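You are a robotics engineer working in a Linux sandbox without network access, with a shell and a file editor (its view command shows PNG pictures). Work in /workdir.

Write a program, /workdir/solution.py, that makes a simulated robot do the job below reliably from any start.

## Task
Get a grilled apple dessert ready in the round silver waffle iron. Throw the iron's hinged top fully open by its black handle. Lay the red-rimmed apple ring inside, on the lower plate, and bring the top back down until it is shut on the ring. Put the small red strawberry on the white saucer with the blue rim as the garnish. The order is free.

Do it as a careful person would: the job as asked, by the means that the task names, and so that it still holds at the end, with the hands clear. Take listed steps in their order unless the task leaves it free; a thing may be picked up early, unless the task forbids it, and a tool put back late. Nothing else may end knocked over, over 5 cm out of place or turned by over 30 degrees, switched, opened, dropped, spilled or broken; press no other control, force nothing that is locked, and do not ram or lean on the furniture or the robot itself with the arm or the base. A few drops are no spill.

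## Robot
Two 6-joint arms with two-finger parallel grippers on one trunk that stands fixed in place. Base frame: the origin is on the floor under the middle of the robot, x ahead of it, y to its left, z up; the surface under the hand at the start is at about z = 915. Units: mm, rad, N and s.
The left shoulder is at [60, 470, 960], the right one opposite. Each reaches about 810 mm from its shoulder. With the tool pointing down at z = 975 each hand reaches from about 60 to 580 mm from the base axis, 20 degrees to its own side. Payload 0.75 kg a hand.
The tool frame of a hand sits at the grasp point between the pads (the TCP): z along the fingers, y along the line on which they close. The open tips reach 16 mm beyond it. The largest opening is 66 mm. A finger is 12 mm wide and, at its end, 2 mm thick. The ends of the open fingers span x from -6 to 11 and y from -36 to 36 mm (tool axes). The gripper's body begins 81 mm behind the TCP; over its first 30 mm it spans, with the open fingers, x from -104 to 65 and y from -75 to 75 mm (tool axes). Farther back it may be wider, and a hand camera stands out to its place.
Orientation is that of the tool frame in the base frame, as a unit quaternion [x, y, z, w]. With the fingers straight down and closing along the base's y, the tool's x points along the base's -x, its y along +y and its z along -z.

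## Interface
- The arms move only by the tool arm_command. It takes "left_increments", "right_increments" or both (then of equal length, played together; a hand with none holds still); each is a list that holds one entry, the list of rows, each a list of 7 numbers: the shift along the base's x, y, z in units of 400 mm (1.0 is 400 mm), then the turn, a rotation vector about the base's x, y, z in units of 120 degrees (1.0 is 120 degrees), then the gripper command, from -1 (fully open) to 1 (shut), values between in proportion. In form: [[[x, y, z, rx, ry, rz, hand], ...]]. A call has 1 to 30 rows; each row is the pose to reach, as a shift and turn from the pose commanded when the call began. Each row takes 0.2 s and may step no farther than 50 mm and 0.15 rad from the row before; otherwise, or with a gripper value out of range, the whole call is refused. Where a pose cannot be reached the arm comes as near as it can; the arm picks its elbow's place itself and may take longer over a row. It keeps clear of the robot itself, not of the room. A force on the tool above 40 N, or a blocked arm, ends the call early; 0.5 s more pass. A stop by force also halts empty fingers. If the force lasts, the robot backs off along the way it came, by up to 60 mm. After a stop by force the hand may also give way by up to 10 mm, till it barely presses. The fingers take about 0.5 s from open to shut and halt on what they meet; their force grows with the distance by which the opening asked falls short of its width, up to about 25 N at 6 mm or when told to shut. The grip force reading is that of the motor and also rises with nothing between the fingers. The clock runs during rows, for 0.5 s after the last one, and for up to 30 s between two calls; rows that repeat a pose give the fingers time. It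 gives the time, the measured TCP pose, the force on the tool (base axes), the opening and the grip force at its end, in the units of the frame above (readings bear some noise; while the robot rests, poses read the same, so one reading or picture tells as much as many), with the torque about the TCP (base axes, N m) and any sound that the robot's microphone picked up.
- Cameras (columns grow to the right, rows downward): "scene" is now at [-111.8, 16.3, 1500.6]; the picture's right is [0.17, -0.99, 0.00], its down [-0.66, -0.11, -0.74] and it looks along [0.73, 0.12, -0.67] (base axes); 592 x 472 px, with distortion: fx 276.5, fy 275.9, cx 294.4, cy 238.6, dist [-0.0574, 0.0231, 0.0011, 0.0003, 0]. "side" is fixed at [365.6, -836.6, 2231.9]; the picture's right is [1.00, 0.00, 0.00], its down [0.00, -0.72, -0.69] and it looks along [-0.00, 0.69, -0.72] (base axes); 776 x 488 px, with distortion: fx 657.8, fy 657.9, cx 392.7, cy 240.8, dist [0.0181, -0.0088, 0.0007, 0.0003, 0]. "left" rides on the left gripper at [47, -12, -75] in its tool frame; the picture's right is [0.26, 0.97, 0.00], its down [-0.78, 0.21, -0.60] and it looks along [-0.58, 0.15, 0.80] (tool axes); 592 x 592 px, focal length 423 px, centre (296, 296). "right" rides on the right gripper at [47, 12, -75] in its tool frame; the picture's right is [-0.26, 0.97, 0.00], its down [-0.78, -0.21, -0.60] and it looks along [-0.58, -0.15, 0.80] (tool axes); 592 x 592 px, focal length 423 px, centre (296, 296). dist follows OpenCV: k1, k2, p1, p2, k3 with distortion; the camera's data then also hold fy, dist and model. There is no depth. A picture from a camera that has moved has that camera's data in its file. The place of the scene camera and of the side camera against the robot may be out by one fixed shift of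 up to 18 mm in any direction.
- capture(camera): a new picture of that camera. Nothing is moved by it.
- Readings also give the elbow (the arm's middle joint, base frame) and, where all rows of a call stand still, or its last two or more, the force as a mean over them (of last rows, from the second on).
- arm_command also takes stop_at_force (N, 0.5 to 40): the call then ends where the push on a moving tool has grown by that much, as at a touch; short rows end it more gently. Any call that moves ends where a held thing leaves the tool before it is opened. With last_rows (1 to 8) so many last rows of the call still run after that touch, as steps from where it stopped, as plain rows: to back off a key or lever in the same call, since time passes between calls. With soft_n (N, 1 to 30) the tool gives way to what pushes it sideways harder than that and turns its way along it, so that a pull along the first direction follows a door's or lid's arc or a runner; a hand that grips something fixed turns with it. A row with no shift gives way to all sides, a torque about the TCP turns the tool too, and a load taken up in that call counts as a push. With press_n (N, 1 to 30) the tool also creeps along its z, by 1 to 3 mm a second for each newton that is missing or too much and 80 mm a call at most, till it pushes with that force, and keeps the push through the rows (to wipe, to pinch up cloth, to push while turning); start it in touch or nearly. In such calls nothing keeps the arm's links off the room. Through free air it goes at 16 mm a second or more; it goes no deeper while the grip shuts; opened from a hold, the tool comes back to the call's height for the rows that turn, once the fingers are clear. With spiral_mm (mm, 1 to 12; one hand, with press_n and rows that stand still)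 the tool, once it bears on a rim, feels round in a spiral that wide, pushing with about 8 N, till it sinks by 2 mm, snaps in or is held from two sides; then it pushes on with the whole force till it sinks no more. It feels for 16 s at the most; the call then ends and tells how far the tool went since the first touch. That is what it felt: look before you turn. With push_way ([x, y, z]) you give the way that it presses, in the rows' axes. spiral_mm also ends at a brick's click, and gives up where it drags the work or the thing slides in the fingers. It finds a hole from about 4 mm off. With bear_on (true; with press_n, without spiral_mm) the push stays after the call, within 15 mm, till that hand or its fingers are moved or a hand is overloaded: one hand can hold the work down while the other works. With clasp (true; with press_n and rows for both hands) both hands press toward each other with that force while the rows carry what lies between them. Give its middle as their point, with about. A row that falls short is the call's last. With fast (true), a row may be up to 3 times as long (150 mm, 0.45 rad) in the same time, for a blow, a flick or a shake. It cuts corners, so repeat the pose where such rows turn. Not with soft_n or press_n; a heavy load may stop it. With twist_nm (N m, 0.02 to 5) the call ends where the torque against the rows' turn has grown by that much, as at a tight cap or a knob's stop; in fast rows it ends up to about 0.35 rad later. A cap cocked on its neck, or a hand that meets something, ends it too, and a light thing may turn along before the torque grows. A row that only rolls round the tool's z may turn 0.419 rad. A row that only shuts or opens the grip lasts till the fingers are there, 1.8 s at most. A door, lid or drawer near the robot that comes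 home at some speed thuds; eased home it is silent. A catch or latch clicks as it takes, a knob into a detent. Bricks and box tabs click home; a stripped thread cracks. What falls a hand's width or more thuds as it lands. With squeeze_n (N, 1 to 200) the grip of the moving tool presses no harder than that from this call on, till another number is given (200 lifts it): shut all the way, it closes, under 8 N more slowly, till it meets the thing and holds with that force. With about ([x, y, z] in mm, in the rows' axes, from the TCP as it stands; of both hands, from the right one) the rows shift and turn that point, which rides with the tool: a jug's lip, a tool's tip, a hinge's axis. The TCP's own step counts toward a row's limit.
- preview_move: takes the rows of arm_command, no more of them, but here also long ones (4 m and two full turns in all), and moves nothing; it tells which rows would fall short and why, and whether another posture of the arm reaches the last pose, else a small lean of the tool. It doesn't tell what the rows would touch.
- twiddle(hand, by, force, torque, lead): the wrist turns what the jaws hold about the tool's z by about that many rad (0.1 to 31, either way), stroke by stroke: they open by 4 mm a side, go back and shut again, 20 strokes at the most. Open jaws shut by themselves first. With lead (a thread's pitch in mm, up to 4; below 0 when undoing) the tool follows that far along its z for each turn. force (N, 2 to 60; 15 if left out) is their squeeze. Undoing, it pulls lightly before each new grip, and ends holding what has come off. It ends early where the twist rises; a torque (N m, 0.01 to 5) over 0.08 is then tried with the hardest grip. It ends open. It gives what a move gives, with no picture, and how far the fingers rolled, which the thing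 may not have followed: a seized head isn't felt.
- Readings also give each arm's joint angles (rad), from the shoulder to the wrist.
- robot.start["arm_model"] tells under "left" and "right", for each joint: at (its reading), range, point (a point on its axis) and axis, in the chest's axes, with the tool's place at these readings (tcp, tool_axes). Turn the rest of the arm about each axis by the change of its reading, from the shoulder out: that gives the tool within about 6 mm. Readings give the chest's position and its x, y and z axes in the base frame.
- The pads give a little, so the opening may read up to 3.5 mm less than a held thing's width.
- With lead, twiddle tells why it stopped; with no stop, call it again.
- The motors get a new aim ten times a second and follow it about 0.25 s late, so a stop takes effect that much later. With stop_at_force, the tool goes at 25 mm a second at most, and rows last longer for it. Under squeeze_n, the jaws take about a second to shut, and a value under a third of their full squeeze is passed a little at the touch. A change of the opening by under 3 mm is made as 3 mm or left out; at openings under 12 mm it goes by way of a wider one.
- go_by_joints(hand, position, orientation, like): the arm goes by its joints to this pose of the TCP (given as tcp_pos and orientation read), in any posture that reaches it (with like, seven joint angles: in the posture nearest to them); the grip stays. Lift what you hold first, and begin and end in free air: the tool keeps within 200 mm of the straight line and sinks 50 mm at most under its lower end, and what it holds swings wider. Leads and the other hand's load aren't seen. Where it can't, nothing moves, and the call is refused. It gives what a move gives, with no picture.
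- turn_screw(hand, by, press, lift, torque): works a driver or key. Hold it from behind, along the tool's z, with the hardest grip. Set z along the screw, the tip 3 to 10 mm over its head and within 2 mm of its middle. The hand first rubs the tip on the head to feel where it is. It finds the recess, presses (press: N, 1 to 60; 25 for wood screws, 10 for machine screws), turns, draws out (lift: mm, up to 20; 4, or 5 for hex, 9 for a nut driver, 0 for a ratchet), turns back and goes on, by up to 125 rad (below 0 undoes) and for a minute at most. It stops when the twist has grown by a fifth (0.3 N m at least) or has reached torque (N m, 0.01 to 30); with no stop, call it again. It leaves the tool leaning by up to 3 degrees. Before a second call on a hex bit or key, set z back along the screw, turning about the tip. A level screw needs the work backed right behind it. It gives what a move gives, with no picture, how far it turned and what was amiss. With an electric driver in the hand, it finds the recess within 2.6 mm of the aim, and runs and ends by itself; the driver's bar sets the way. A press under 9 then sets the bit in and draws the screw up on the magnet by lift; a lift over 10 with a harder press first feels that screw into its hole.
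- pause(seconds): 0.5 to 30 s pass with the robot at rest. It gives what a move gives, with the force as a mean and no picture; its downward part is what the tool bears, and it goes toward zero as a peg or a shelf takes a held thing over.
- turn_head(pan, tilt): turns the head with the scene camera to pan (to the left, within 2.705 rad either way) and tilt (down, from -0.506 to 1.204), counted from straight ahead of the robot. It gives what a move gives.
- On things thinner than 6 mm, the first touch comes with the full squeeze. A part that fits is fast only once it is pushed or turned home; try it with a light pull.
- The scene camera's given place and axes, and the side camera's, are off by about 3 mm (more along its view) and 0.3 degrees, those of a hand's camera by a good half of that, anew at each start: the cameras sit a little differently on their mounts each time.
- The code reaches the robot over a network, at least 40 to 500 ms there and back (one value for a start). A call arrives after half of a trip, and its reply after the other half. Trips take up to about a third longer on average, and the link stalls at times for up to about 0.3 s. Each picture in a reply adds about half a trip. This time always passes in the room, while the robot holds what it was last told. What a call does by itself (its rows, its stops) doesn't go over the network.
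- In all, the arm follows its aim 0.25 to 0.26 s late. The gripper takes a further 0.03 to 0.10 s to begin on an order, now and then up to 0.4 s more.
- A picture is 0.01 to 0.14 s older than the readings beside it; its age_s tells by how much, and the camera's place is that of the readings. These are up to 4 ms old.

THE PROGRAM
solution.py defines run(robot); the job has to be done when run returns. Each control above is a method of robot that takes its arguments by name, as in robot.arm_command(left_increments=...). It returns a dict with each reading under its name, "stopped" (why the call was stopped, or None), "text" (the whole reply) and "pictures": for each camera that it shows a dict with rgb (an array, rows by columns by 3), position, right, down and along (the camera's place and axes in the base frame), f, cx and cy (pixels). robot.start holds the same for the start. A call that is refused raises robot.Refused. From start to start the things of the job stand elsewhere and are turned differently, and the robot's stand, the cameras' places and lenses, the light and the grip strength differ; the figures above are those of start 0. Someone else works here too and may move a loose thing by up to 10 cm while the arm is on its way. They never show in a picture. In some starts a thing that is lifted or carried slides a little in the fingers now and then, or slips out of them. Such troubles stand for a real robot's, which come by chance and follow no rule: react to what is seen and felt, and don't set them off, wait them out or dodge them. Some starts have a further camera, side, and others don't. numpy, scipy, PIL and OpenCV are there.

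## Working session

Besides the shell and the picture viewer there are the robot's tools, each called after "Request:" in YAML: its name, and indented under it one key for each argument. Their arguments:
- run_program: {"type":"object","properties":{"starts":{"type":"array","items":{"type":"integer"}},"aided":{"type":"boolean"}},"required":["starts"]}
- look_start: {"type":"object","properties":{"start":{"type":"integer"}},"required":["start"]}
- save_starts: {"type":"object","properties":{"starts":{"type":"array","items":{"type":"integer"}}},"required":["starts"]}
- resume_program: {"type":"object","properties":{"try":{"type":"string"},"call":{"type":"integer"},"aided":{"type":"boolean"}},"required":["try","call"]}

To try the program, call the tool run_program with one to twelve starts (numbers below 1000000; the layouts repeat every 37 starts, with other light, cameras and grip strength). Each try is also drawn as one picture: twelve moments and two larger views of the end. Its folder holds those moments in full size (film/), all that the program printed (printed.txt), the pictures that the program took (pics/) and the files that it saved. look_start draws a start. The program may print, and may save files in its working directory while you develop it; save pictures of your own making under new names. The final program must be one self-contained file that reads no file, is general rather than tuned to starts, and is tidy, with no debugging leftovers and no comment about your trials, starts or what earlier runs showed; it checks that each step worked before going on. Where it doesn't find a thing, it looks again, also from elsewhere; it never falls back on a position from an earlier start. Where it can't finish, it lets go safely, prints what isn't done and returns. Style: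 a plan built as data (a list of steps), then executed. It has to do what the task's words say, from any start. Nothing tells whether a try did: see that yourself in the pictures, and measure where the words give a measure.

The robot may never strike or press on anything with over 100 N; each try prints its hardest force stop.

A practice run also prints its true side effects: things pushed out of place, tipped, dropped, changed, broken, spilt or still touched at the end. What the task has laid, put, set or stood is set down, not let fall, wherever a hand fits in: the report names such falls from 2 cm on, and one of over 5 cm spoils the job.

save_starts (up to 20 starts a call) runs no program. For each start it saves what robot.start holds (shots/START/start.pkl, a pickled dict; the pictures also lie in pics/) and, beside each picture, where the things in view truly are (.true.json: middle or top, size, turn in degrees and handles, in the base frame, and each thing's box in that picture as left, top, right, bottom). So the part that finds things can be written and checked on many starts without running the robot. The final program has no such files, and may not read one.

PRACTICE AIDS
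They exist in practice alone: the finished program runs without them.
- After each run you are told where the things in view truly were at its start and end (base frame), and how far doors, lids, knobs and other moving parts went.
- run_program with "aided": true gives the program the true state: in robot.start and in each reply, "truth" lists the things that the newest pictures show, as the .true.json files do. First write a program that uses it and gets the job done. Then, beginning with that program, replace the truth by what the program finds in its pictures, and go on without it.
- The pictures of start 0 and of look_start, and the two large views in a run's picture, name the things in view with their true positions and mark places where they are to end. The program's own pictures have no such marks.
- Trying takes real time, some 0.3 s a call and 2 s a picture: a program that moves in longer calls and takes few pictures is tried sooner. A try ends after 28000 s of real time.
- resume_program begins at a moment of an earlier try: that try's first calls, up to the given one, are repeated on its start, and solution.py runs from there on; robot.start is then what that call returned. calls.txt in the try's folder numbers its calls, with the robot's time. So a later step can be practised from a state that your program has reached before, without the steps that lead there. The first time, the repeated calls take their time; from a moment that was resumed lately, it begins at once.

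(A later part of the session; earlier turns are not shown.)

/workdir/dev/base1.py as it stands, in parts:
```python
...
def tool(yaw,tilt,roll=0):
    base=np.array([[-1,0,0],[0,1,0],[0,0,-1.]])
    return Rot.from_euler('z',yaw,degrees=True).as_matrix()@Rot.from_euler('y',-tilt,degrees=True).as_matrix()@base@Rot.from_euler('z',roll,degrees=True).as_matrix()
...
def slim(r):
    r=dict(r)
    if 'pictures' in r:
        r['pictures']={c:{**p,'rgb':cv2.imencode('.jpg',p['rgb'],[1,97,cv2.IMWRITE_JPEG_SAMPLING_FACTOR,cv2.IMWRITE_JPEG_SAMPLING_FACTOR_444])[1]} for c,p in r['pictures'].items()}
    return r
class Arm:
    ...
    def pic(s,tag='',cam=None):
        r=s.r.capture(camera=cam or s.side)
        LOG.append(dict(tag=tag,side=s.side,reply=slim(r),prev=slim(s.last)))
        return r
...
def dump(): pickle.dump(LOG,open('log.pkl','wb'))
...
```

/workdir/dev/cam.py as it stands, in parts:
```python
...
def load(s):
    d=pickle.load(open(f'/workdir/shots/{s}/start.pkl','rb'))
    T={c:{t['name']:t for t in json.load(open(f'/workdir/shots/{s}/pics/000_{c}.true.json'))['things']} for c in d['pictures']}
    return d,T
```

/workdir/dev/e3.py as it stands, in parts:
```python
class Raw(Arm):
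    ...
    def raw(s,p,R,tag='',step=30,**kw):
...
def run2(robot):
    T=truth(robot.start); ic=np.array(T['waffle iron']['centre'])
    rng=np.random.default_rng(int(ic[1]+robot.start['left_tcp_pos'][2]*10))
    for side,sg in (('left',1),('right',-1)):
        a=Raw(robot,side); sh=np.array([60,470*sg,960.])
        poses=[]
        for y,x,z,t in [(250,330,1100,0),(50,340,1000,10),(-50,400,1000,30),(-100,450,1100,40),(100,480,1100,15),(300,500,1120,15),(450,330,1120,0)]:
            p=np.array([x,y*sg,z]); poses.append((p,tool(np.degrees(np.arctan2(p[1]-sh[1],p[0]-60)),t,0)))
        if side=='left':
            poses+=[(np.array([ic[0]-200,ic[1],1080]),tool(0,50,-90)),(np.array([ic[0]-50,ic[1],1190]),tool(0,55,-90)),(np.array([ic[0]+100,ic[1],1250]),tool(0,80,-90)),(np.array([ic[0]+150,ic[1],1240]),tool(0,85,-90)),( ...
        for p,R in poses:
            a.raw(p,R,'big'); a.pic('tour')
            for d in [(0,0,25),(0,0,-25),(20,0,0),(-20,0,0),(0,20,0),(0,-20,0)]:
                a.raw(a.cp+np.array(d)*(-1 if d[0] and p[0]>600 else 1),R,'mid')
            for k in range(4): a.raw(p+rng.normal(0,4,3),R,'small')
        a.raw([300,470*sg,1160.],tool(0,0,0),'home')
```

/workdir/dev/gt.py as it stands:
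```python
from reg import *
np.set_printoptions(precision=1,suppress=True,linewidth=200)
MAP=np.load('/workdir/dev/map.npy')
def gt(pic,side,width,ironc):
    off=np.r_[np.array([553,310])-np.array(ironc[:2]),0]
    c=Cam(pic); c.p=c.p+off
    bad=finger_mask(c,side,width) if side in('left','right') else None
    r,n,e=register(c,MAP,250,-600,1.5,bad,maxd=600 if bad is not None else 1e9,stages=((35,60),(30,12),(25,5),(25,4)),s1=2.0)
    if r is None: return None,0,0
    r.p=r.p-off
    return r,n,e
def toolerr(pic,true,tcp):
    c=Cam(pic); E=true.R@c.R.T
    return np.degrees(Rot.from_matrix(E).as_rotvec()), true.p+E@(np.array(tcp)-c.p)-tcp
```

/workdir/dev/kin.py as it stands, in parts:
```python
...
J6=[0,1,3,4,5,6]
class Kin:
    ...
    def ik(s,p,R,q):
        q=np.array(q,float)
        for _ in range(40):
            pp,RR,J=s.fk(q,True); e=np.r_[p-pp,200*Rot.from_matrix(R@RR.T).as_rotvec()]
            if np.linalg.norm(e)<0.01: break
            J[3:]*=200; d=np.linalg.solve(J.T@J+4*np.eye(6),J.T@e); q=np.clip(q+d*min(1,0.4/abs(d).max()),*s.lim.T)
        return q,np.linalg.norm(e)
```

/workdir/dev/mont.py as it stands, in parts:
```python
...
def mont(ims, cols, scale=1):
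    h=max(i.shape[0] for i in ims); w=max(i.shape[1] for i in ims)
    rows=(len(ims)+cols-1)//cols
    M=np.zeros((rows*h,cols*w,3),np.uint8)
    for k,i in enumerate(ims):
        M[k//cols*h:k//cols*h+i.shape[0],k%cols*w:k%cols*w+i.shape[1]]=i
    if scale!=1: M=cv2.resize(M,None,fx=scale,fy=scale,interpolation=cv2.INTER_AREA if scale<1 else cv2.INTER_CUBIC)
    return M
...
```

Request:
run_program:
  starts: [2,8,11]
  aided: true

```text
start 2: the program ran to its end; ended at 198 s after 185 calls; force stops 1, the hardest at 40 N; side effects: none; picture: runs/005_start2/film.png
truly, at the start (base frame, mm): waffle iron lid middle [543.0, 310.0, 1001.0], turned to -0.0 degrees (shut 0.0, open 100.0); apple ring middle [465.0, 7.0, 919.0], turned -148.0 degrees; hulled strawberry middle [332.0, -34.0, 930.0], turned -141.0 degrees; china saucer middle [460.0, -204.0, 927.0], turned -89.0 degrees; waffle iron power button middle [421.0, 332.0, 940.0], slid to -0.0 (shut 0.0, open 3.0); corn cup middle [587.0, -441.0, 953.0], turned -140.0 degrees; waffle iron middle [553.0, 310.0, 957.0], turned -90.0 degrees; frother start button middle [606.0, -660.0, 946.0], slid to -0.0 (shut 0.0, open 3.0); spice drawer middle [490.0, -525.0, 777.0], slid to 0.0 (shut 0.0, open 384.0)
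truly, at the end (base frame, mm): waffle iron lid middle [543.0, 310.0, 1001.0], turned to -0.0 degrees (shut 0.0, open 100.0); apple ring middle [465.0, 7.0, 919.0], turned -148.0 degrees; hulled strawberry middle [332.0, -34.0, 930.0], turned -141.0 degrees; china saucer middle [460.0, -204.0, 927.0], turned -89.0 degrees; waffle iron power button middle [421.0, 332.0, 940.0], slid to -0.0 (shut 0.0, open 3.0); waffle iron middle [553.0, 310.0, 957.0], turned -90.0 degrees; candle drawer middle [490.0, 225.0, 777.0], slid to 0.0 (shut 0.0, open 384.0); popper power button middle [654.0, -208.0, 984.0], slid to -0.0 (shut 0.0, open 3.0); popcorn popper middle [697.0, -220.0, 1036.0], turned -90.0 degrees; waffle iron cord middle [794.0, 286.0, 963.0]
truly, parts that move: waffle iron lid turns from 0 (shut) to 100 (open) degrees: -0 at the start, -0 to -0 on the way, -0 at the end; waffle iron power button slides from 0 (shut) to 3 (open) mm: -0 at the start, -0 to -0 on the way, -0 at the end; frother start button slides from 0 (shut) to 3 (open) mm: -0 at the start, -0 to -0 on the way, -0 at the end; spice drawer slides from 0 (shut) to 384 (open) mm: 0 at the start, 0 to 0 on the way, 0 at the end; candle drawer slides from 0 (shut) to 384 (open) mm: 0 at the start, 0 to 0 on the way, 0 at the end; popper power button slides from 0 (shut) to 3 (open) mm: -0 at the start, -0 to -0 on the way, -0 at the end; popper hood turns from 0 (shut) to 110 (open) degrees: -0 at the start, -0 to -0 on the way, -0 at the end
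stopped in row 1 (right hand): the force on the tool passed its limit at 40 N (the readings are from after the stop); the commanded pose is now the measured one

start 8: the program ran to its end; ended at 35 s after 40 calls; force stops 1, the hardest at 40 N; side effects: none; picture: runs/005_start8/film.png
truly, at the start (base frame, mm): waffle iron lid middle [543.0, 310.0, 1001.0], turned to -0.0 degrees (shut 0.0, open 100.0); apple ring middle [464.0, 117.0, 919.0], turned -2.0 degrees; hulled strawberry middle [324.0, -212.0, 930.0], turned 77.0 degrees; china saucer middle [498.0, -144.0, 927.0], turned -83.0 degrees; waffle iron power button middle [421.0, 332.0, 940.0], slid to -0.0 (shut 0.0, open 3.0); corn cup middle [587.0, -441.0, 953.0], turned -140.0 degrees; waffle iron middle [553.0, 310.0, 957.0], turned -90.0 degrees; frother start button middle [606.0, -660.0, 946.0], slid to -0.0 (shut 0.0, open 3.0); spice drawer middle [490.0, -525.0, 777.0], slid to 0.0 (shut 0.0, open 384.0)
truly, at the end (base frame, mm): waffle iron lid middle [543.0, 310.0, 1001.0], turned to -0.0 degrees (shut 0.0, open 100.0); apple ring middle [464.0, 117.0, 919.0], turned -2.0 degrees; hulled strawberry middle [324.0, -212.0, 930.0], turned 77.0 degrees; china saucer middle [501.0, -195.0, 927.0], turned -83.0 degrees; popper power button middle [654.0, -208.0, 984.0], slid to -0.0 (shut 0.0, open 3.0); popcorn popper middle [697.0, -220.0, 1036.0], turned -90.0 degrees; corn cup middle [587.0, -441.0, 953.0], turned -140.0 degrees; popper hood middle [730.0, -220.0, 1175.0], turned to -0.0 degrees (shut 0.0, open 110.0); candle drawer middle [490.0, 225.0, 777.0], slid to 0.0 (shut 0.0, open 384.0); waffle iron middle [553.0, 310.0, 957.0], turned -90.0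 degrees; frother start button middle [606.0, -660.0, 946.0], slid to -0.0 (shut 0.0, open 3.0); spice drawer middle [490.0, -525.0, 777.0], slid to 0.0 (shut 0.0, open 384.0)
truly, parts that move: waffle iron lid turns from 0 (shut) to 100 (open) degrees: -0 at the start, -0 to -0 on the way, -0 at the end; waffle iron power button slides from 0 (shut) to 3 (open) mm: -0 at the start, -0 to -0 on the way, -0 at the end; frother start button slides from 0 (shut) to 3 (open) mm: -0 at the start, -0 to -0 on the way, -0 at the end; spice drawer slides from 0 (shut) to 384 (open) mm: 0 at the start, 0 to 0 on the way, 0 at the end; candle drawer slides from 0 (shut) to 384 (open) mm: 0 at the start, 0 to 0 on the way, 0 at the end; popper power button slides from 0 (shut) to 3 (open) mm: -0 at the start, -0 to -0 on the way, -0 at the end; popper hood turns from 0 (shut) to 110 (open) degrees: -0 at the start, -0 to -0 on the way, -0 at the end
stopped in row 1 (left hand): the force on the tool passed its limit at 40 N (the readings are from after the stop); the commanded pose is now the measured one

start 11: the program ran to its end; ended at 194 s after 230 calls; force stops 0; side effects: none; picture: runs/005_start11/film.png
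truly, at the start (base frame, mm): waffle iron lid middle [543.0, 310.0, 1001.0], turned to -0.0 degrees (shut 0.0, open 100.0); apple ring middle [349.0, 128.0, 919.0], turned -133.0 degrees; hulled strawberry middle [367.0, -130.0, 930.0], turned -26.0 degrees; china saucer middle [469.0, -273.0, 927.0], turned -151.0 degrees; waffle iron power button middle [421.0, 332.0, 940.0], slid to -0.0 (shut 0.0, open 3.0); corn cup middle [587.0, -441.0, 953.0], turned -140.0 degrees; waffle iron middle [553.0, 310.0, 957.0], turned -90.0 degrees; frother start button middle [606.0, -660.0, 946.0], slid to -0.0 (shut 0.0, open 3.0); spice drawer middle [490.0, -525.0, 777.0], slid to 0.0 (shut 0.0, open 384.0)
truly, at the end (base frame, mm): waffle iron lid middle [543.0, 310.0, 1001.0], turned to -0.0 degrees (shut 0.0, open 100.0); apple ring middle [349.0, 128.0, 919.0], turned -133.0 degrees; hulled strawberry middle [367.0, -130.0, 930.0], turned -26.0 degrees; china saucer middle [469.0, -273.0, 927.0], turned -151.0 degrees; waffle iron power button middle [421.0, 332.0, 940.0], slid to -0.0 (shut 0.0, open 3.0); corn cup middle [587.0, -441.0, 953.0], turned -140.0 degrees; waffle iron middle [553.0, 310.0, 957.0], turned -90.0 degrees; spice drawer middle [490.0, -525.0, 777.0], slid to 0.0 (shut 0.0, open 384.0); frother start button middle [606.0, -660.0, 946.0], slid to -0.0 (shut 0.0, open 3.0); frother jug middle [680.0, -685.0, 1005.0], turned -90.0 degrees; milk frother middle [666.0, -660.0, 929.0], turned -90.0 degrees
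truly, parts that move: waffle iron lid turns from 0 (shut) to 100 (open) degrees: -0 at the start, -0 to -0 on the way, -0 at the end; waffle iron power button slides from 0 (shut) to 3 (open) mm: -0 at the start, -0 to -0 on the way, -0 at the end; frother start button slides from 0 (shut) to 3 (open) mm: -0 at the start, -0 to -0 on the way, -0 at the end; spice drawer slides from 0 (shut) to 384 (open) mm: 0 at the start, 0 to 0 on the way, 0 at the end; candle drawer slides from 0 (shut) to 384 (open) mm: 0 at the start, 0 to 0 on the way, 0 at the end; popper power button slides from 0 (shut) to 3 (open) mm: -0 at the start, -0 to -0 on the way, -0 at the end; popper hood turns from 0 (shut) to 110 (open) degrees: -0 at the start, -0 to -0 on the way, -0 at the end
```

```bash
cd /workdir/dev; cat > lg.py <<'E'
import pickle,cv2,numpy as np,glob
def unslim(r):
    for p in r.get('pictures',{}).values():
        if p['rgb'].ndim<3: p['rgb']=cv2.imdecode(p['rgb'],1)
def loadlog(n,s='*'):
    f=glob.glob(f'/workdir/runs/{int(n):03d}_start{s}/log.pkl')[0]
    L=pickle.load(open(f,'rb'))
    for e in L: unslim(e['reply'])
    return L
def pics(L):
    for i,e in enumerate(L):
        for c,p in e['reply'].get('pictures',{}).items(): yield i,e,c,p
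def show(ps,out='/workdir/dev/m1.png',cols=3,scale=0.7,gamma=0.7):
    from mont import mont
    ims=[]
    for i,e,c,p in ps:
        im=np.clip(255*(p['rgb'][:,:,::-1]/255.)**gamma,0,255).astype(np.uint8).copy()
        if im.shape[1]>592: im=im[:,100:692].copy()
        cv2.putText(im,f"{i} {e['tag']}",(5,20),0,0.7,(0,255,0),2); ims.append(im)
    cv2.imwrite(out,mont(ims,cols,scale))
E
cat > a7.py <<'E'
from lg import *
from kin import *
np.set_printoptions(precision=1,suppress=True,linewidth=200)
for s in (2,8):
    L=loadlog(5,s)
    for e in [e for e in L if 'poses' in e][-5:]:
        sd=e['side']; r=e['reply']; print(s,sd,e['tag'],e['poses'][-1][0],r[sd+'_tcp_pos'],r[sd+'_wrist_force'],r[sd+'_joint angles'])
for s in (2,11):
    L=loadlog(5,s)
    print([ (e['side'][0],int(np.linalg.norm(e['reply'][e['side']+'_wrist_force']))) for e in L if e['tag']=='big'])
    for sd in ('left','right'):
        K=Kin(L[0]['reply'],sd); E=[e for e in L if e.get('side')==sd and 'poses' in e]
        for i in range(0,len(E)-7,11):
            lag=[];F=[]
            for e in E[i:i+7]:
                q=np.array(e['reply'][sd+'_joint angles'])[J6]; qc,_=K.ik(*e['poses'][-1],q); lag.append((q-qc)*1000); F.append(np.linalg.norm(e['reply'][sd+'_wrist_force']))
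            lag=np.array(lag); print(s,sd[0],E[i]['poses'][-1][0],'q',(q*10).round(1),'mid',(lag.max(0)+lag.min(0))/2,'half',(lag.max(0)-lag.min(0))/2,'F',int(max(F)))
E
python3 a7.py | sed 's/  */ /g'
```

```text
2 right small [391.1 45.1 998.9] [391.1, 44.1, 968.1] [16.4, 25.4, 3.2] [1.0, 0.613, 0.0, 1.044, -0.007, 1.011, 0.012]
2 right small [ 397.9 54.1 1003. ] [395.0, 50.2, 993.9] [-14.4, -23.3, -7.3] [1.0, 0.611, 0.0, 0.972, -0.007, 1.045, 0.012]
2 right big [ 450. 100. 1100.] [428.2, 82.1, 1054.5] [-9.9, -16.4, -5.9] [0.984, 0.883, 0.0, 0.3, -0.005, 1.337, 0.005]
2 right mid [ 450. 100. 1125.] [428.1, 82.3, 1056.5] [-6.9, -8.3, -0.3] [0.984, 0.909, 0.0, 0.246, -0.005, 1.367, 0.003]
2 right mid [ 450. 100. 1100.] [430.5, 83.2, 1006.2] [-5.2, -8.7, -3.5] [0.981, 0.827, 0.0, 0.564, -0.002, 1.171, 0.003]
8 left small [ 401.5 -47.2 1001. ] [399.2, -46.2, 989.0] [-2.8, 2.1, 0.2] [0.988, 0.614, 0.0, 0.977, 0.003, 1.049, -0.009]
8 left small [395.2 -50.3 997.9] [396.5, -49.4, 988.2] [7.4, -8.4, 6.3] [0.997, 0.614, 0.0, 0.983, 0.0, 1.037, -0.002]
8 left big [ 450. -100. 1100.] [429.6, -82.7, 1057.3] [-11.0, 13.7, -5.0] [0.981, 0.887, 0.0, 0.291, 0.002, 1.335, 0.0]
8 left mid [ 450. -100. 1125.] [429.4, -82.3, 1056.5] [-1.7, 2.3, 0.5] [0.981, 0.895, 0.0, 0.274, 0.002, 1.347, 0.0]
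8 left mid [ 450. -100. 1100.] [431.3, -84.4, 1005.1] [8.3, -12.6, 6.3] [0.981, 0.831, 0.0, 0.564, 0.0, 1.162, 0.0]
[('l', 14), ('l', 18), ('l', 16), ('l', 9), ('l', 20), ('l', 20), ('l', 14), ('l', 5), ('l', 14), ('l', 14), ('l', 15), ('l', 15), ('r', 16), ('r', 19), ('r', 26), ('r', 20)]
2 l [ 330. 250. 1100.] q [ 6.8 -0.3 14.8 0. 17. -0. ] mid [-3.4 19.3 -0.8 1.9 -0. 1.7] half [ 5.1 21.5 15.5 0. 8.1 5.6] F 19
2 l [ 340. 50. 1000.] q [ 9.8 3.9 12.6 0. 13.2 0. ] mid [ 2.7 14.7 26.3 -0.1 -14.7 6. ] half [ 2.3 24. 19.1 3. 9.8 5. ] F 23
2 l [ 400. -50. 1000.] q [ 9.9 6.1 9.7 0. 10.4 0. ] mid [ 2.3 18.8 17.4 -2.1 -6.6 6.9] half [ 3.8 33.5 26.7 3.9 10.7 5.9] F 31
2 l [ 450. -100. 1100.] q [ 9.7 7.8 5.7 0. 11.7 -0.1] mid [ 3.9 -32.3 255.1 -1.3 -108. -0.1] half [ 4.5 210.7 460. 3.1 255. 6. ] F 39
2 l [ 480. 100. 1100.] q [ 7.1 5. 9.4 0. 15.1 -0.1] mid [ -6.9 -209. 607.9 1.9 -309.4 -7.5] half [ 3.2 94. 149.2 3. 71.9 3.5] F 30
2 l [ 500. 300. 1120.] q [ 3.4 1.8 13.8 0.1 14.1 -0.4] mid [ -31.8 -60.2 311.8 7. -167.1 -36.5] half [ 4.7 29.7 40.8 2.8 20.7 6.5] F 21
2 l [ 330. 450. 1120.] q [-0.1 -3. 18.9 -0. 16.2 -0.8] mid [ -73.2 -35.1 242. -1.6 -133.3 -74.5] half [ 7.5 17.1 18.9 1.5 8.1 8.5] F 14
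2 l [ 353. 310. 1080.] q [ 8.1 -5.6 24.6 -8.7 7.4 28.7] mid [ -47. -77.5 260.2 -62.3 -196.4 103.6] half [ 8.5 15.5 16.5 17.6 11. 12.6] F 13
2 l [ 503. 310. 1190.] q [ 4.6 -2.2 18.7 -5.4 6.6 22.8] mid [ -59.8 -93.3 312.1 15.4 -228. 16.9] half [ 6. 23.9 21.6 13.4 8. 17.7] F 15
2 l [ 653. 310. 1250.] q [ 3.2 1.4 15.1 -11.4 2.9 27.6] mid [ -58.5 -94.4 353.9 -256.2 -227.8 295.8] half [ 3.2 30. 34.4 57.4 20.7 56.9] F 17
2 l [ 703. 310. 1240.] q [ 2.8 3.8 12.4 -13. 2.3 28.9] mid [ -57.1 -66.4 315.6 -426.1 -200.3 458.1] half [ 9.5 60.6 105. 92. 32.2 93. ] F 17
2 l [ 453. 310. 1200.] q [ 4.8 -2.5 17.8 -4.1 8.9 13.9] mid [ -91.4 -20.1 208.3 85.4 -164.8 -53.6] half [11.2 18.7 20.7 8.3 7.5 12.5] F 16
2 r [ 330. -250. 1100.] q [ 6.9 0. 14.7 -0. 17. 0. ] mid [-2. 14.4 2.9 -5. 1.9 -1.8] half [ 6.5 17.6 12.4 0. 8.1 6.4] F 20
2 r [ 340. -50. 1000.] q [ 9.9 4.4 12.3 -0. 13.4 0.1] mid [ 0.9 21. 7. -1.1 -1.5 5.9] half [ 4.5 26. 16. 3.1 7.7 5. ] F 25
2 r [ 400. 50. 1000.] q [10. 6.5 9.8 -0.1 10.4 0.1] mid [ 1.9 11.2 30.5 -3.6 -14.6 4.4] half [ 3.5 31. 34.8 3.5 20.9 3.5] F 31
[('l', 14), ('l', 18), ('l', 24), ('l', 10), ('l', 21), ('l', 21), ('l', 13), ('l', 6), ('l', 12), ('l', 14), ('l', 15), ('l', 15), ('r', 15), ('r', 19), ('r', 20), ('r', 12), ('r', 27), ('r', 20), ('r', 13)]
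11 l [ 330. 250. 1100.] q [ 6.8 -0.4 14.9 -0. 17. -0. ] mid [ 2.3 12.3 6.7 -0. -0. 2.7] half [ 6.6 19.5 12. 2. 8.1 4.6] F 18
11 l [ 340. 50. 1000.] q [ 9.8 3.9 12.6 0. 13.3 -0. ] mid [ 1.6 19.3 10.9 -1.1 -2.7 3.4] half [ 3.3 21.5 13. 3.1 7.2 4.5] F 24
11 l [ 400. -50. 1000.] q [ 9.9 6.1 9.8 -0. 10.4 0. ] mid [ 2.3 23. 12.8 -6.6 -3.2 7.8] half [ 3.8 25. 14.7 4.4 8.1 4.9] F 31
11 l [ 450. -100. 1100.] q [ 9.8 7.8 5.8 0. 11.6 0. ] mid [ 9.4 -35.9 263.6 -0.7 -118.6 1.9] half [ 3. 209.1 462.5 3.6 249.5 3. ] F 38
11 l [ 480. 100. 1100.] q [ 7.2 4.9 9.7 0.1 14.9 -0.1] mid [ -1.9 -248.8 696.1 3.5 -361.1 -6.5] half [ 4. 118.6 207.6 3.4 103.1 4.5] F 30
11 l [ 500. 300. 1120.] q [ 3.4 1.7 14. 0.1 14. -0.4] mid [ -25.1 -70.6 336.7 7. -177.6 -33.3] half [ 4.1 27.1 37.1 4.8 18.6 3.5] F 21
11 l [ 330. 450. 1120.] q [ 0. -3. 19. 0. 16.2 -0.8] mid [ -64.6 -36.6 253.1 0.5 -133.5 -71.9] half [ 6.5 14.9 20.3 2.5 8.1 6.5] F 14
11 l [ 353. 310. 1080.] q [ 8.3 -5.6 24.7 -8.9 7.4 29. ] mid [ -26.3 -70.9 268. -82.3 -189.3 135.2] half [ 3.5 14.5 17.6 20.7 8.5 16.1] F 13
11 l [ 503. 310. 1190.] q [ 4.6 -2.2 18.8 -5.4 6.5 22.8] mid [ -54.5 -100.2 323.4 13.8 -233. 22.1] half [ 4.1 25.5 24. 11.9 8. 15.6] F 16
11 l [ 653. 310. 1250.] q [ 3.3 1.4 15.3 -12.1 2.9 28.2] mid [ -51.5 -98.4 372.5 -310.2 -230.1 353.2] half [ 3.2 34.5 38.4 67.5 23.2 65.4] F 16
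11 l [ 703. 310. 1240.] q [ 3. 2.6 14.2 -14.6 2.4 30.6] mid [ -42. -134.3 411.3 -448.7 -189.5 485.7] half [ 3.5 41.9 61.3 82.2 35.7 76.3] F 19
11 l [ 453. 310. 1200.] q [ 5.6 -3.4 18.6 -4.7 9.5 14.7] mid [ -26.3 -111.7 284. 39.3 -106.9 15.2] half [ 4.2 17.5 22.6 4.3 8.9 9.7] F 15
11 r [ 330. -250. 1100.] q [ 6.9 0. 14.7 0. 17. 0.1] mid [-0.5 13.3 5. 2.9 -0.3 7.1] half [ 5. 17.5 13. 0. 6.1 5. ] F 19
11 r [ 340. -50. 1000.] q [ 9.9 4.4 12.2 0. 13.4 0.1] mid [ 0.2 20.1 9.5 2.5 -1.8 3.8] half [ 4.5 25.5 17.5 3.6 7.3 5.5] F 24
11 r [ 400. 50. 1000.] q [ 9.9 6.6 9.5 0. 10.6 0. ] mid [-2.5 24.5 9.6 5.4 1.2 0.9] half [ 3.7 24.1 16.4 3.8 9.2 3.6] F 30
11 r [ 450. 100. 1100.] q [ 9.8 7.9 6.2 0. 11.3 -0. ] mid [ 7.5 6.5 185.1 1.7 -89.2 1.4] half [ 5.1 186.7 405. 5.7 211. 5.9] F 36
11 r [ 480. -100. 1100.] q [ 7.1 5.2 9.7 0.1 14.9 -0.1] mid [ -10.2 -312.1 819.6 8.1 -438.7 -12.6] half [ 3.5 75.9 119.5 4.8 77.3 4. ] F 29
11 r [ 500. -300. 1120.] q [ 3.4 1.8 14. 0.1 13.9 -0.4] mid [ -38.9 -81.1 361.3 13.7 -187.6 -44.3] half [ 4.5 26.4 37. 4.6 16.3 4.5] F 20
11 r [ 330. -450. 1120.] q [-0.1 -3. 19.1 0. 16.1 -0.9] mid [ -85. -38.3 267.4 3.5 -143.6 -88.1] half [ 5.1 13.4 21.4 1.5 8.1 4.1] F 14
```

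```bash
cd /workdir; python3 - <<'E'
s=open('dev/e3.py').read()
s=s.replace("[(250,330,1100,0),(50,340,1000,10),(-50,400,1000,30),(-100,450,1100,40),(100,480,1100,15),(300,500,1120,15),(450,330,1120,0)]","[(250,330,1100,0),(50,340,1000,10),(-50,400,1000,38),(100,450,1060,25),(300,500,1100,20),(450,300,1100,0),(450,250,1200,30)]")
s=s.replace("poses+=[(np.array([ic[0]-200,ic[1],1080]),tool(0,50,-90)),(np.array([ic[0]-50,ic[1],1190]),tool(0,55,-90)),(np.array([ic[0]+100,ic[1],1250]),tool(0,80,-90)),(np.array([ic[0]+150,ic[1],1240]),tool(0,85,-90)),(np.array([ic[0]-100,ic[1],1200]),tool(0,50,-45))]",
"poses+=[(np.array([ic[0]-200,ic[1],1080]),tool(0,50,90)),(np.array([ic[0]-50,ic[1],1190]),tool(0,55,90)),(np.array([ic[0]+100,ic[1],1245]),tool(0,85,90)),(np.array([ic[0]+152,ic[1],1240]),tool(0,98,90)),(np.array([ic[0]-100,ic[1],1200]),tool(0,50,45))]")
s=s.replace("[(0,0,25),(0,0,-25),(20,0,0),(-20,0,0),(0,20,0),(0,-20,0)]","[(0,0,20),(0,0,-20),(-20,0,0),(20,0,0),(0,20*sg,0),(0,-20*sg,0)]").replace("*(-1 if d[0] and p[0]>600 else 1)","").replace("rng.normal(0,4,3)","rng.normal(0,3,3)")
s=s.replace("a.raw(p,R,'big'); a.pic('tour')","a.raw(p,R,'big')\n            if ic[0]>600: a.pic('tour')")
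open('dev/e3.py','w').write(s)
E
cat dev/base1.py dev/e3.py > solution.py
cd dev; cat > a8.py <<'E'
from gt import *
from lg import *
from kin import *
import sys
out=[]
for n,s in [(5,2),(5,11),(5,8)]:
    L=loadlog(n,s); ic={t['name']:t for t in L[0]['reply']['truth']}['waffle iron']['centre']
    for i,e,c,p in pics(L):
        if c not in('left','right'): continue
        pv=e.get('prev',e['reply'])
        r,k,er=gt(p,c,66,ic)
        if r is None or k<60 or er>0.8: print(s,c,'fail',k); continue
        E,d=toolerr(p,r,pv[c+'_tcp_pos'])
        out.append(dict(s=s,side=c,q=np.array(pv[c+'_joint angles'])[J6],E=E,d=d,n=k,K=Kin(L[0]['reply'],c),tcp=pv[c+'_tcp_pos']))
pickle.dump(out,open('cal.pkl','wb'))
E
nohup python3 a8.py > a8.txt 2>&1 &
```

```text
(no output)
```

Request:
run_program:
  starts: [4,13]
  aided: true

```text
start 4: the program ran to its end; ended at 266 s after 230 calls; force stops 0; side effects: none; picture: runs/006_start4/film.png
truly, at the start (base frame, mm): waffle iron lid middle [593.0, 360.0, 1001.0], turned to -0.0 degrees (shut 0.0, open 100.0); apple ring middle [391.0, 211.0, 919.0], turned -81.0 degrees; hulled strawberry middle [421.0, -53.0, 930.0], turned -133.0 degrees; china saucer middle [477.0, -266.0, 927.0], turned -8.0 degrees; waffle iron power button middle [471.0, 382.0, 940.0], slid to -0.0 (shut 0.0, open 3.0); waffle iron middle [603.0, 360.0, 957.0], turned -90.0 degrees; corn cup middle [637.0, -391.0, 953.0], turned -140.0 degrees; frother start button middle [656.0, -610.0, 946.0], slid to -0.0 (shut 0.0, open 3.0); spice drawer middle [540.0, -475.0, 777.0], slid to 0.0 (shut 0.0, open 384.0)
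truly, at the end (base frame, mm): waffle iron lid middle [593.0, 360.0, 1001.0], turned to -0.0 degrees (shut 0.0, open 100.0); apple ring middle [391.0, 211.0, 919.0], turned -81.0 degrees; hulled strawberry middle [421.0, -53.0, 930.0], turned -133.0 degrees; china saucer middle [477.0, -266.0, 927.0], turned -8.0 degrees; waffle iron power button middle [471.0, 382.0, 940.0], slid to -0.0 (shut 0.0, open 3.0); waffle iron middle [603.0, 360.0, 957.0], turned -90.0 degrees; corn cup middle [637.0, -391.0, 953.0], turned -140.0 degrees; frother start button middle [656.0, -610.0, 946.0], slid to -0.0 (shut 0.0, open 3.0)
truly, parts that move: waffle iron lid turns from 0 (shut) to 100 (open) degrees: -0 at the start, -0 to -0 on the way, -0 at the end; waffle iron power button slides from 0 (shut) to 3 (open) mm: -0 at the start, -0 to -0 on the way, -0 at the end; frother start button slides from 0 (shut) to 3 (open) mm: -0 at the start, -0 to -0 on the way, -0 at the end; spice drawer slides from 0 (shut) to 384 (open) mm: 0 at the start, 0 to 0 on the way, 0 at the end; candle drawer slides from 0 (shut) to 384 (open) mm: 0 at the start, 0 to 0 on the way, 0 at the end; popper power button slides from 0 (shut) to 3 (open) mm: -0 at the start, -0 to -0 on the way, -0 at the end; popper hood turns from 0 (shut) to 110 (open) degrees: -0 at the start, -0 to -0 on the way, -0 at the end

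start 13: the program ran to its end; ended at 215 s after 211 calls; force stops 0; side effects: none; picture: runs/006_start13/film.png
truly, at the start (base frame, mm): waffle iron lid middle [543.0, 310.0, 1001.0], turned to -0.0 degrees (shut 0.0, open 100.0); apple ring middle [308.0, -35.0, 919.0], turned -77.0 degrees; hulled strawberry middle [424.0, -24.0, 930.0], turned -64.0 degrees; china saucer middle [425.0, -287.0, 927.0], turned 8.0 degrees; waffle iron power button middle [421.0, 332.0, 940.0], slid to -0.0 (shut 0.0, open 3.0); corn cup middle [587.0, -441.0, 953.0], turned -140.0 degrees; waffle iron middle [553.0, 310.0, 957.0], turned -90.0 degrees; frother start button middle [606.0, -660.0, 946.0], slid to -0.0 (shut 0.0, open 3.0); spice drawer middle [490.0, -525.0, 777.0], slid to 0.0 (shut 0.0, open 384.0)
truly, at the end (base frame, mm): waffle iron lid middle [543.0, 310.0, 1001.0], turned to -0.0 degrees (shut 0.0, open 100.0); apple ring middle [308.0, -35.0, 919.0], turned -77.0 degrees; hulled strawberry middle [424.0, -24.0, 930.0], turned -64.0 degrees; china saucer middle [425.0, -287.0, 927.0], turned 8.0 degrees; waffle iron power button middle [421.0, 332.0, 940.0], slid to -0.0 (shut 0.0, open 3.0); corn cup middle [587.0, -441.0, 953.0], turned -140.0 degrees; waffle iron middle [553.0, 310.0, 957.0], turned -90.0 degrees; frother start button middle [606.0, -660.0, 946.0], slid to -0.0 (shut 0.0, open 3.0); spice drawer middle [490.0, -525.0, 777.0], slid to 0.0 (shut 0.0, open 384.0)
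truly, parts that move: waffle iron lid turns from 0 (shut) to 100 (open) degrees: -0 at the start, -0 to -0 on the way, -0 at the end; waffle iron power button slides from 0 (shut) to 3 (open) mm: -0 at the start, -0 to -0 on the way, -0 at the end; frother start button slides from 0 (shut) to 3 (open) mm: -0 at the start, -0 to -0 on the way, -0 at the end; spice drawer slides from 0 (shut) to 384 (open) mm: 0 at the start, 0 to 0 on the way, 0 at the end; candle drawer slides from 0 (shut) to 384 (open) mm: 0 at the start, 0 to 0 on the way, 0 at the end; popper power button slides from 0 (shut) to 3 (open) mm: -0 at the start, -0 to -0 on the way, -0 at the end; popper hood turns from 0 (shut) to 110 (open) degrees: -0 at the start, -0 to -0 on the way, -0 at the end
```

```bash
cd /workdir/dev; cat > a9.py <<'E'
from lg import *
from kin import *
np.set_printoptions(precision=1,suppress=True,linewidth=200)
for s in (4,13):
    L=loadlog(6,s)
    print([ (e['side'][0],int(np.linalg.norm(e['reply'][e['side']+'_wrist_force']))) for e in L if e['tag']=='big'])
    for sd in ('left','right'):
        K=Kin(L[0]['reply'],sd); E=[e for e in L if e.get('side')==sd and 'poses' in e]
        for i in range(0,len(E)-7,11):
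            lag=[];F=[]
            for e in E[i:i+7]:
                q=np.array(e['reply'][sd+'_joint angles'])[J6]; qc,_=K.ik(*e['poses'][-1],q); lag.append((q-qc)*1000); F.append(np.linalg.norm(e['reply'][sd+'_wrist_force']))
            lag=np.array(lag); print(s,sd[0],E[i]['poses'][-1][0],'q',(q*10).round(1),'mid',((lag.max(0)+lag.min(0))/2).round(),'half',((lag.max(0)-lag.min(0))/2).round(),'F',int(max(F)))
E
python3 a9.py | sed 's/  */ /g'; cat a8.txt; ls cal.pkl
```

```text
[('l', 17), ('l', 21), ('l', 22), ('l', 10), ('l', 9), ('l', 15), ('l', 6), ('l', 7), ('l', 18), ('l', 21), ('l', 19), ('l', 18), ('r', 13), ('r', 17), ('r', 18), ('r', 8), ('r', 8), ('r', 12), ('r', 4)]
4 l [ 330. 250. 1100.] q [ 6.8 -0.4 14.9 -0. 17. -0. ] mid [ 2. 13. 6. -1. 3. 4.] half [ 6. 21. 13. 1. 6. 5.] F 20
4 l [ 340. 50. 1000.] q [ 9.8 3.9 12.5 0. 13.3 0. ] mid [ 2. 18. 9. -1. -0. 4.] half [ 5. 25. 17. 3. 11. 6.] F 24
4 l [ 400. -50. 1000.] q [ 9.9 5.2 11.9 0. 7.9 -0. ] mid [-1. 25. 7. 1. 1. 2.] half [ 3. 30. 18. 4. 9. 5.] F 27
4 l [ 450. 100. 1060.] q [ 7.6 3.3 12.1 0. 11.8 0. ] mid [ 6. 20. 13. -1. -4. 6.] half [ 6. 25. 16. 4. 8. 5.] F 26
4 l [ 500. 300. 1100.] q [ 3.6 1.6 12.8 0. 13.6 -0.1] mid [ 1. 17. 7. 1. -3. 1.] half [ 7. 21. 19. 4. 8. 8.] F 24
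4 l [ 300. 450. 1100.] q [ 0.9 -3.9 18.3 0. 17. 0. ] mid [10. 10. 3. 1. -1. 8.] half [ 8. 15. 13. 1. 5. 8.] F 16
4 l [ 250. 450. 1200.] q [ 1.2 -7.7 18. -0.1 16. 0.2] mid [ 4. 7. -5. -2. 4. 3.] half [16. 16. 11. 9. 7. 15.] F 15
4 l [ 403. 360. 1080.] q [ 5.2 -4.6 22. -6.2 7. -7.2] mid [ 1. 8. 6. 8. 2. -3.] half [10. 17. 15. 10. 10. 14.] F 15
4 l [ 553. 360. 1190.] q [ 3.2 -0.3 14.8 -3.6 8.1 -11.3] mid [ -3. 15. 6. 14. 4. -11.] half [ 7. 18. 15. 7. 9. 9.] F 20
4 l [ 703. 360. 1245.] q [ 2.4 3.6 10.9 -8. 3.3 -7.8] mid [ -2. 24. 9. 12. -0. -14.] half [ 5. 24. 18. 17. 8. 17.] F 26
4 l [ 755. 360. 1240.] q [ 2.2 5.7 9.3 -17.9 2.2 1.9] mid [ 1. 26. 13. -5. -3. 7.] half [ 3. 29. 18. 36. 5. 30.] F 23
4 l [ 503. 360. 1200.] q [ 3.5 -1.4 15.3 -3.2 9.6 -3.6] mid [-3. 13. 8. 5. -1. -2.] half [ 6. 20. 19. 7. 7. 8.] F 19
4 r [ 330. -250. 1100.] q [ 6.8 -0.3 14.8 0. 17. -0.1] mid [ 1. 9. 7. 2. -0. 0.] half [ 9. 20. 14. 0. 7. 6.] F 16
4 r [ 340. -50. 1000.] q [ 9.8 4. 12.5 0. 13.4 -0. ] mid [ 3. 19. 9. -1. -5. 1.] half [ 5. 21. 14. 3. 7. 5.] F 20
4 r [ 400. 50. 1000.] q [ 9.9 5.1 12. 0.1 7.8 -0.1] mid [ 1. 19. 19. 3. -6. -7.] half [ 4. 24. 18. 4. 9. 6.] F 24
4 r [ 450. -100. 1060.] q [ 7.6 3.3 12.1 -0. 11.8 -0. ] mid [ 5. 17. 17. -3. -10. -0.] half [ 4. 22. 20. 5. 12. 6.] F 21
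4 r [ 500. -300. 1100.] q [ 3.7 1.5 13. 0. 13.5 -0. ] mid [-0. 13. 16. -0. -4. -1.] half [ 5. 19. 15. 5. 10. 5.] F 19
4 r [ 300. -450. 1100.] q [ 0.8 -3.9 18.3 0. 17. -0.1] mid [ 5. 4. 8. 3. -2. -3.] half [ 6. 15. 10. 0. 5. 5.] F 13
4 r [ 250. -450. 1200.] q [ 0.9 -7.8 18. 0.1 16. -0.1] mid [-11. 4. 1. 6. -1. -14.] half [15. 14. 11. 8. 8. 11.] F 12
[('l', 11), ('l', 17), ('l', 16), ('l', 9), ('l', 7), ('l', 11), ('l', 5), ('l', 6), ('l', 15), ('l', 16), ('l', 17), ('l', 14), ('r', 15), ('r', 19), ('r', 21), ('r', 10), ('r', 10), ('r', 14), ('r', 6)]
13 l [ 330. 250. 1100.] q [ 6.8 -0.3 14.9 0. 17. -0.1] mid [-0. 11. 8. -0. -5. -2.] half [ 5. 17. 12. 0. 8. 5.] F 16
13 l [ 340. 50. 1000.] q [ 9.8 3.9 12.6 0.1 13.3 -0.1] mid [-2. 18. 12. 4. -4. -3.] half [ 5. 21. 14. 3. 10. 6.] F 21
13 l [ 400. -50. 1000.] q [ 9.9 5.2 11.9 0. 7.9 -0.1] mid [-1. 19. 16. 2. -5. -5.] half [ 3. 24. 15. 4. 8. 5.] F 23
13 l [ 450. 100. 1060.] q [ 7.5 3.3 12.1 0. 11.9 -0.1] mid [-1. 21. 9. 2. -4. -5.] half [ 5. 21. 13. 4. 8. 5.] F 22
13 l [ 500. 300. 1100.] q [ 3.6 1.6 13. 0. 13.5 -0.1] mid [ -2. 12. 15. 1. -10. -6.] half [ 5. 17. 14. 4. 8. 5.] F 19
13 l [ 300. 450. 1100.] q [ 0.7 -3.8 18.3 0. 17. -0.2] mid [-3. 10. 3. 2. -1. -7.] half [ 7. 15. 12. 0. 7. 8.] F 13
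13 l [ 250. 450. 1200.] q [ 0.9 -7.7 18. 0.1 16. -0.1] mid [-3. -2. 6. -0. -0. -4.] half [14. 10. 11. 8. 6. 9.] F 13
13 l [ 353. 310. 1080.] q [ 8.5 -4.8 22.1 -7.9 9.3 -4. ] mid [ -4. 3. 9. 14. -5. -10.] half [10. 12. 11. 10. 11. 10.] F 11
13 l [ 503. 310. 1190.] q [ 5.1 -1.1 15.6 -5.3 8.9 -9.1] mid [ -6. 16. 1. 15. 2. -20.] half [ 6. 16. 11. 5. 8. 6.] F 16
13 l [ 653. 310. 1245.] q [ 3.8 2.3 12.8 -11.4 4.1 -4.3] mid [ -3. 18. 7. 27. -2. -30.] half [ 5. 19. 13. 7. 8. 7.] F 19
13 l [ 705. 310. 1240.] q [ 3.4 4.1 11.8 -19.7 3.5 3.7] mid [-2. 17. 16. 3. -9. 1.] half [ 5. 22. 15. 28. 7. 23.] F 20
13 l [ 453. 310. 1200.] q [ 5.8 -2.2 15.9 -5. 10.5 -1.2] mid [-3. 10. 13. 3. -6. -5.] half [ 5. 16. 11. 5. 8. 5.] F 16
13 r [ 330. -250. 1100.] q [ 6.8 -0.4 15. 0. 16.9 -0. ] mid [-1. 10. 10. 2. -4. 4.] half [ 5. 19. 14. 0. 7. 6.] F 18
13 r [ 340. -50. 1000.] q [ 9.8 3.9 12.6 0. 13.3 0. ] mid [-0. 17. 12. 1. -4. 6.] half [ 5. 23. 14. 3. 7. 6.] F 24
13 r [ 400. 50. 1000.] q [ 9.9 5.1 12. 0. 7.8 -0. ] mid [-0. 19. 17. 2. -5. 4.] half [ 4. 24. 14. 4. 9. 6.] F 25
13 r [ 450. -100. 1060.] q [ 7.5 3.3 12.1 0.1 11.8 -0.1] mid [ -2. 17. 19. 5. -10. -1.] half [ 4. 22. 15. 4. 8. 5.] F 25
13 r [ 500. -300. 1100.] q [ 3.6 1.6 13. 0. 13.5 -0.1] mid [-1. 18. 9. 2. -4. -2.] half [ 4. 19. 15. 2. 9. 5.] F 22
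13 r [ 300. -450. 1100.] q [ 0.8 -3.9 18.3 0. 17.1 0. ] mid [ 1. 7. 4. 2. -2. 6.] half [ 5. 14. 12. 0. 8. 5.] F 14
13 r [ 250. -450. 1200.] q [ 0.8 -7.8 18. 0.2 16. -0.1] mid [-12. 1. 4. 9. -2. -4.] half [11. 12. 14. 7. 7. 7.] F 15
2 left fail 5
2 left fail 0
2 left fail 0
11 left fail 32
11 left fail 0
11 left fail 0
11 left fail 10
cal.pkl
```

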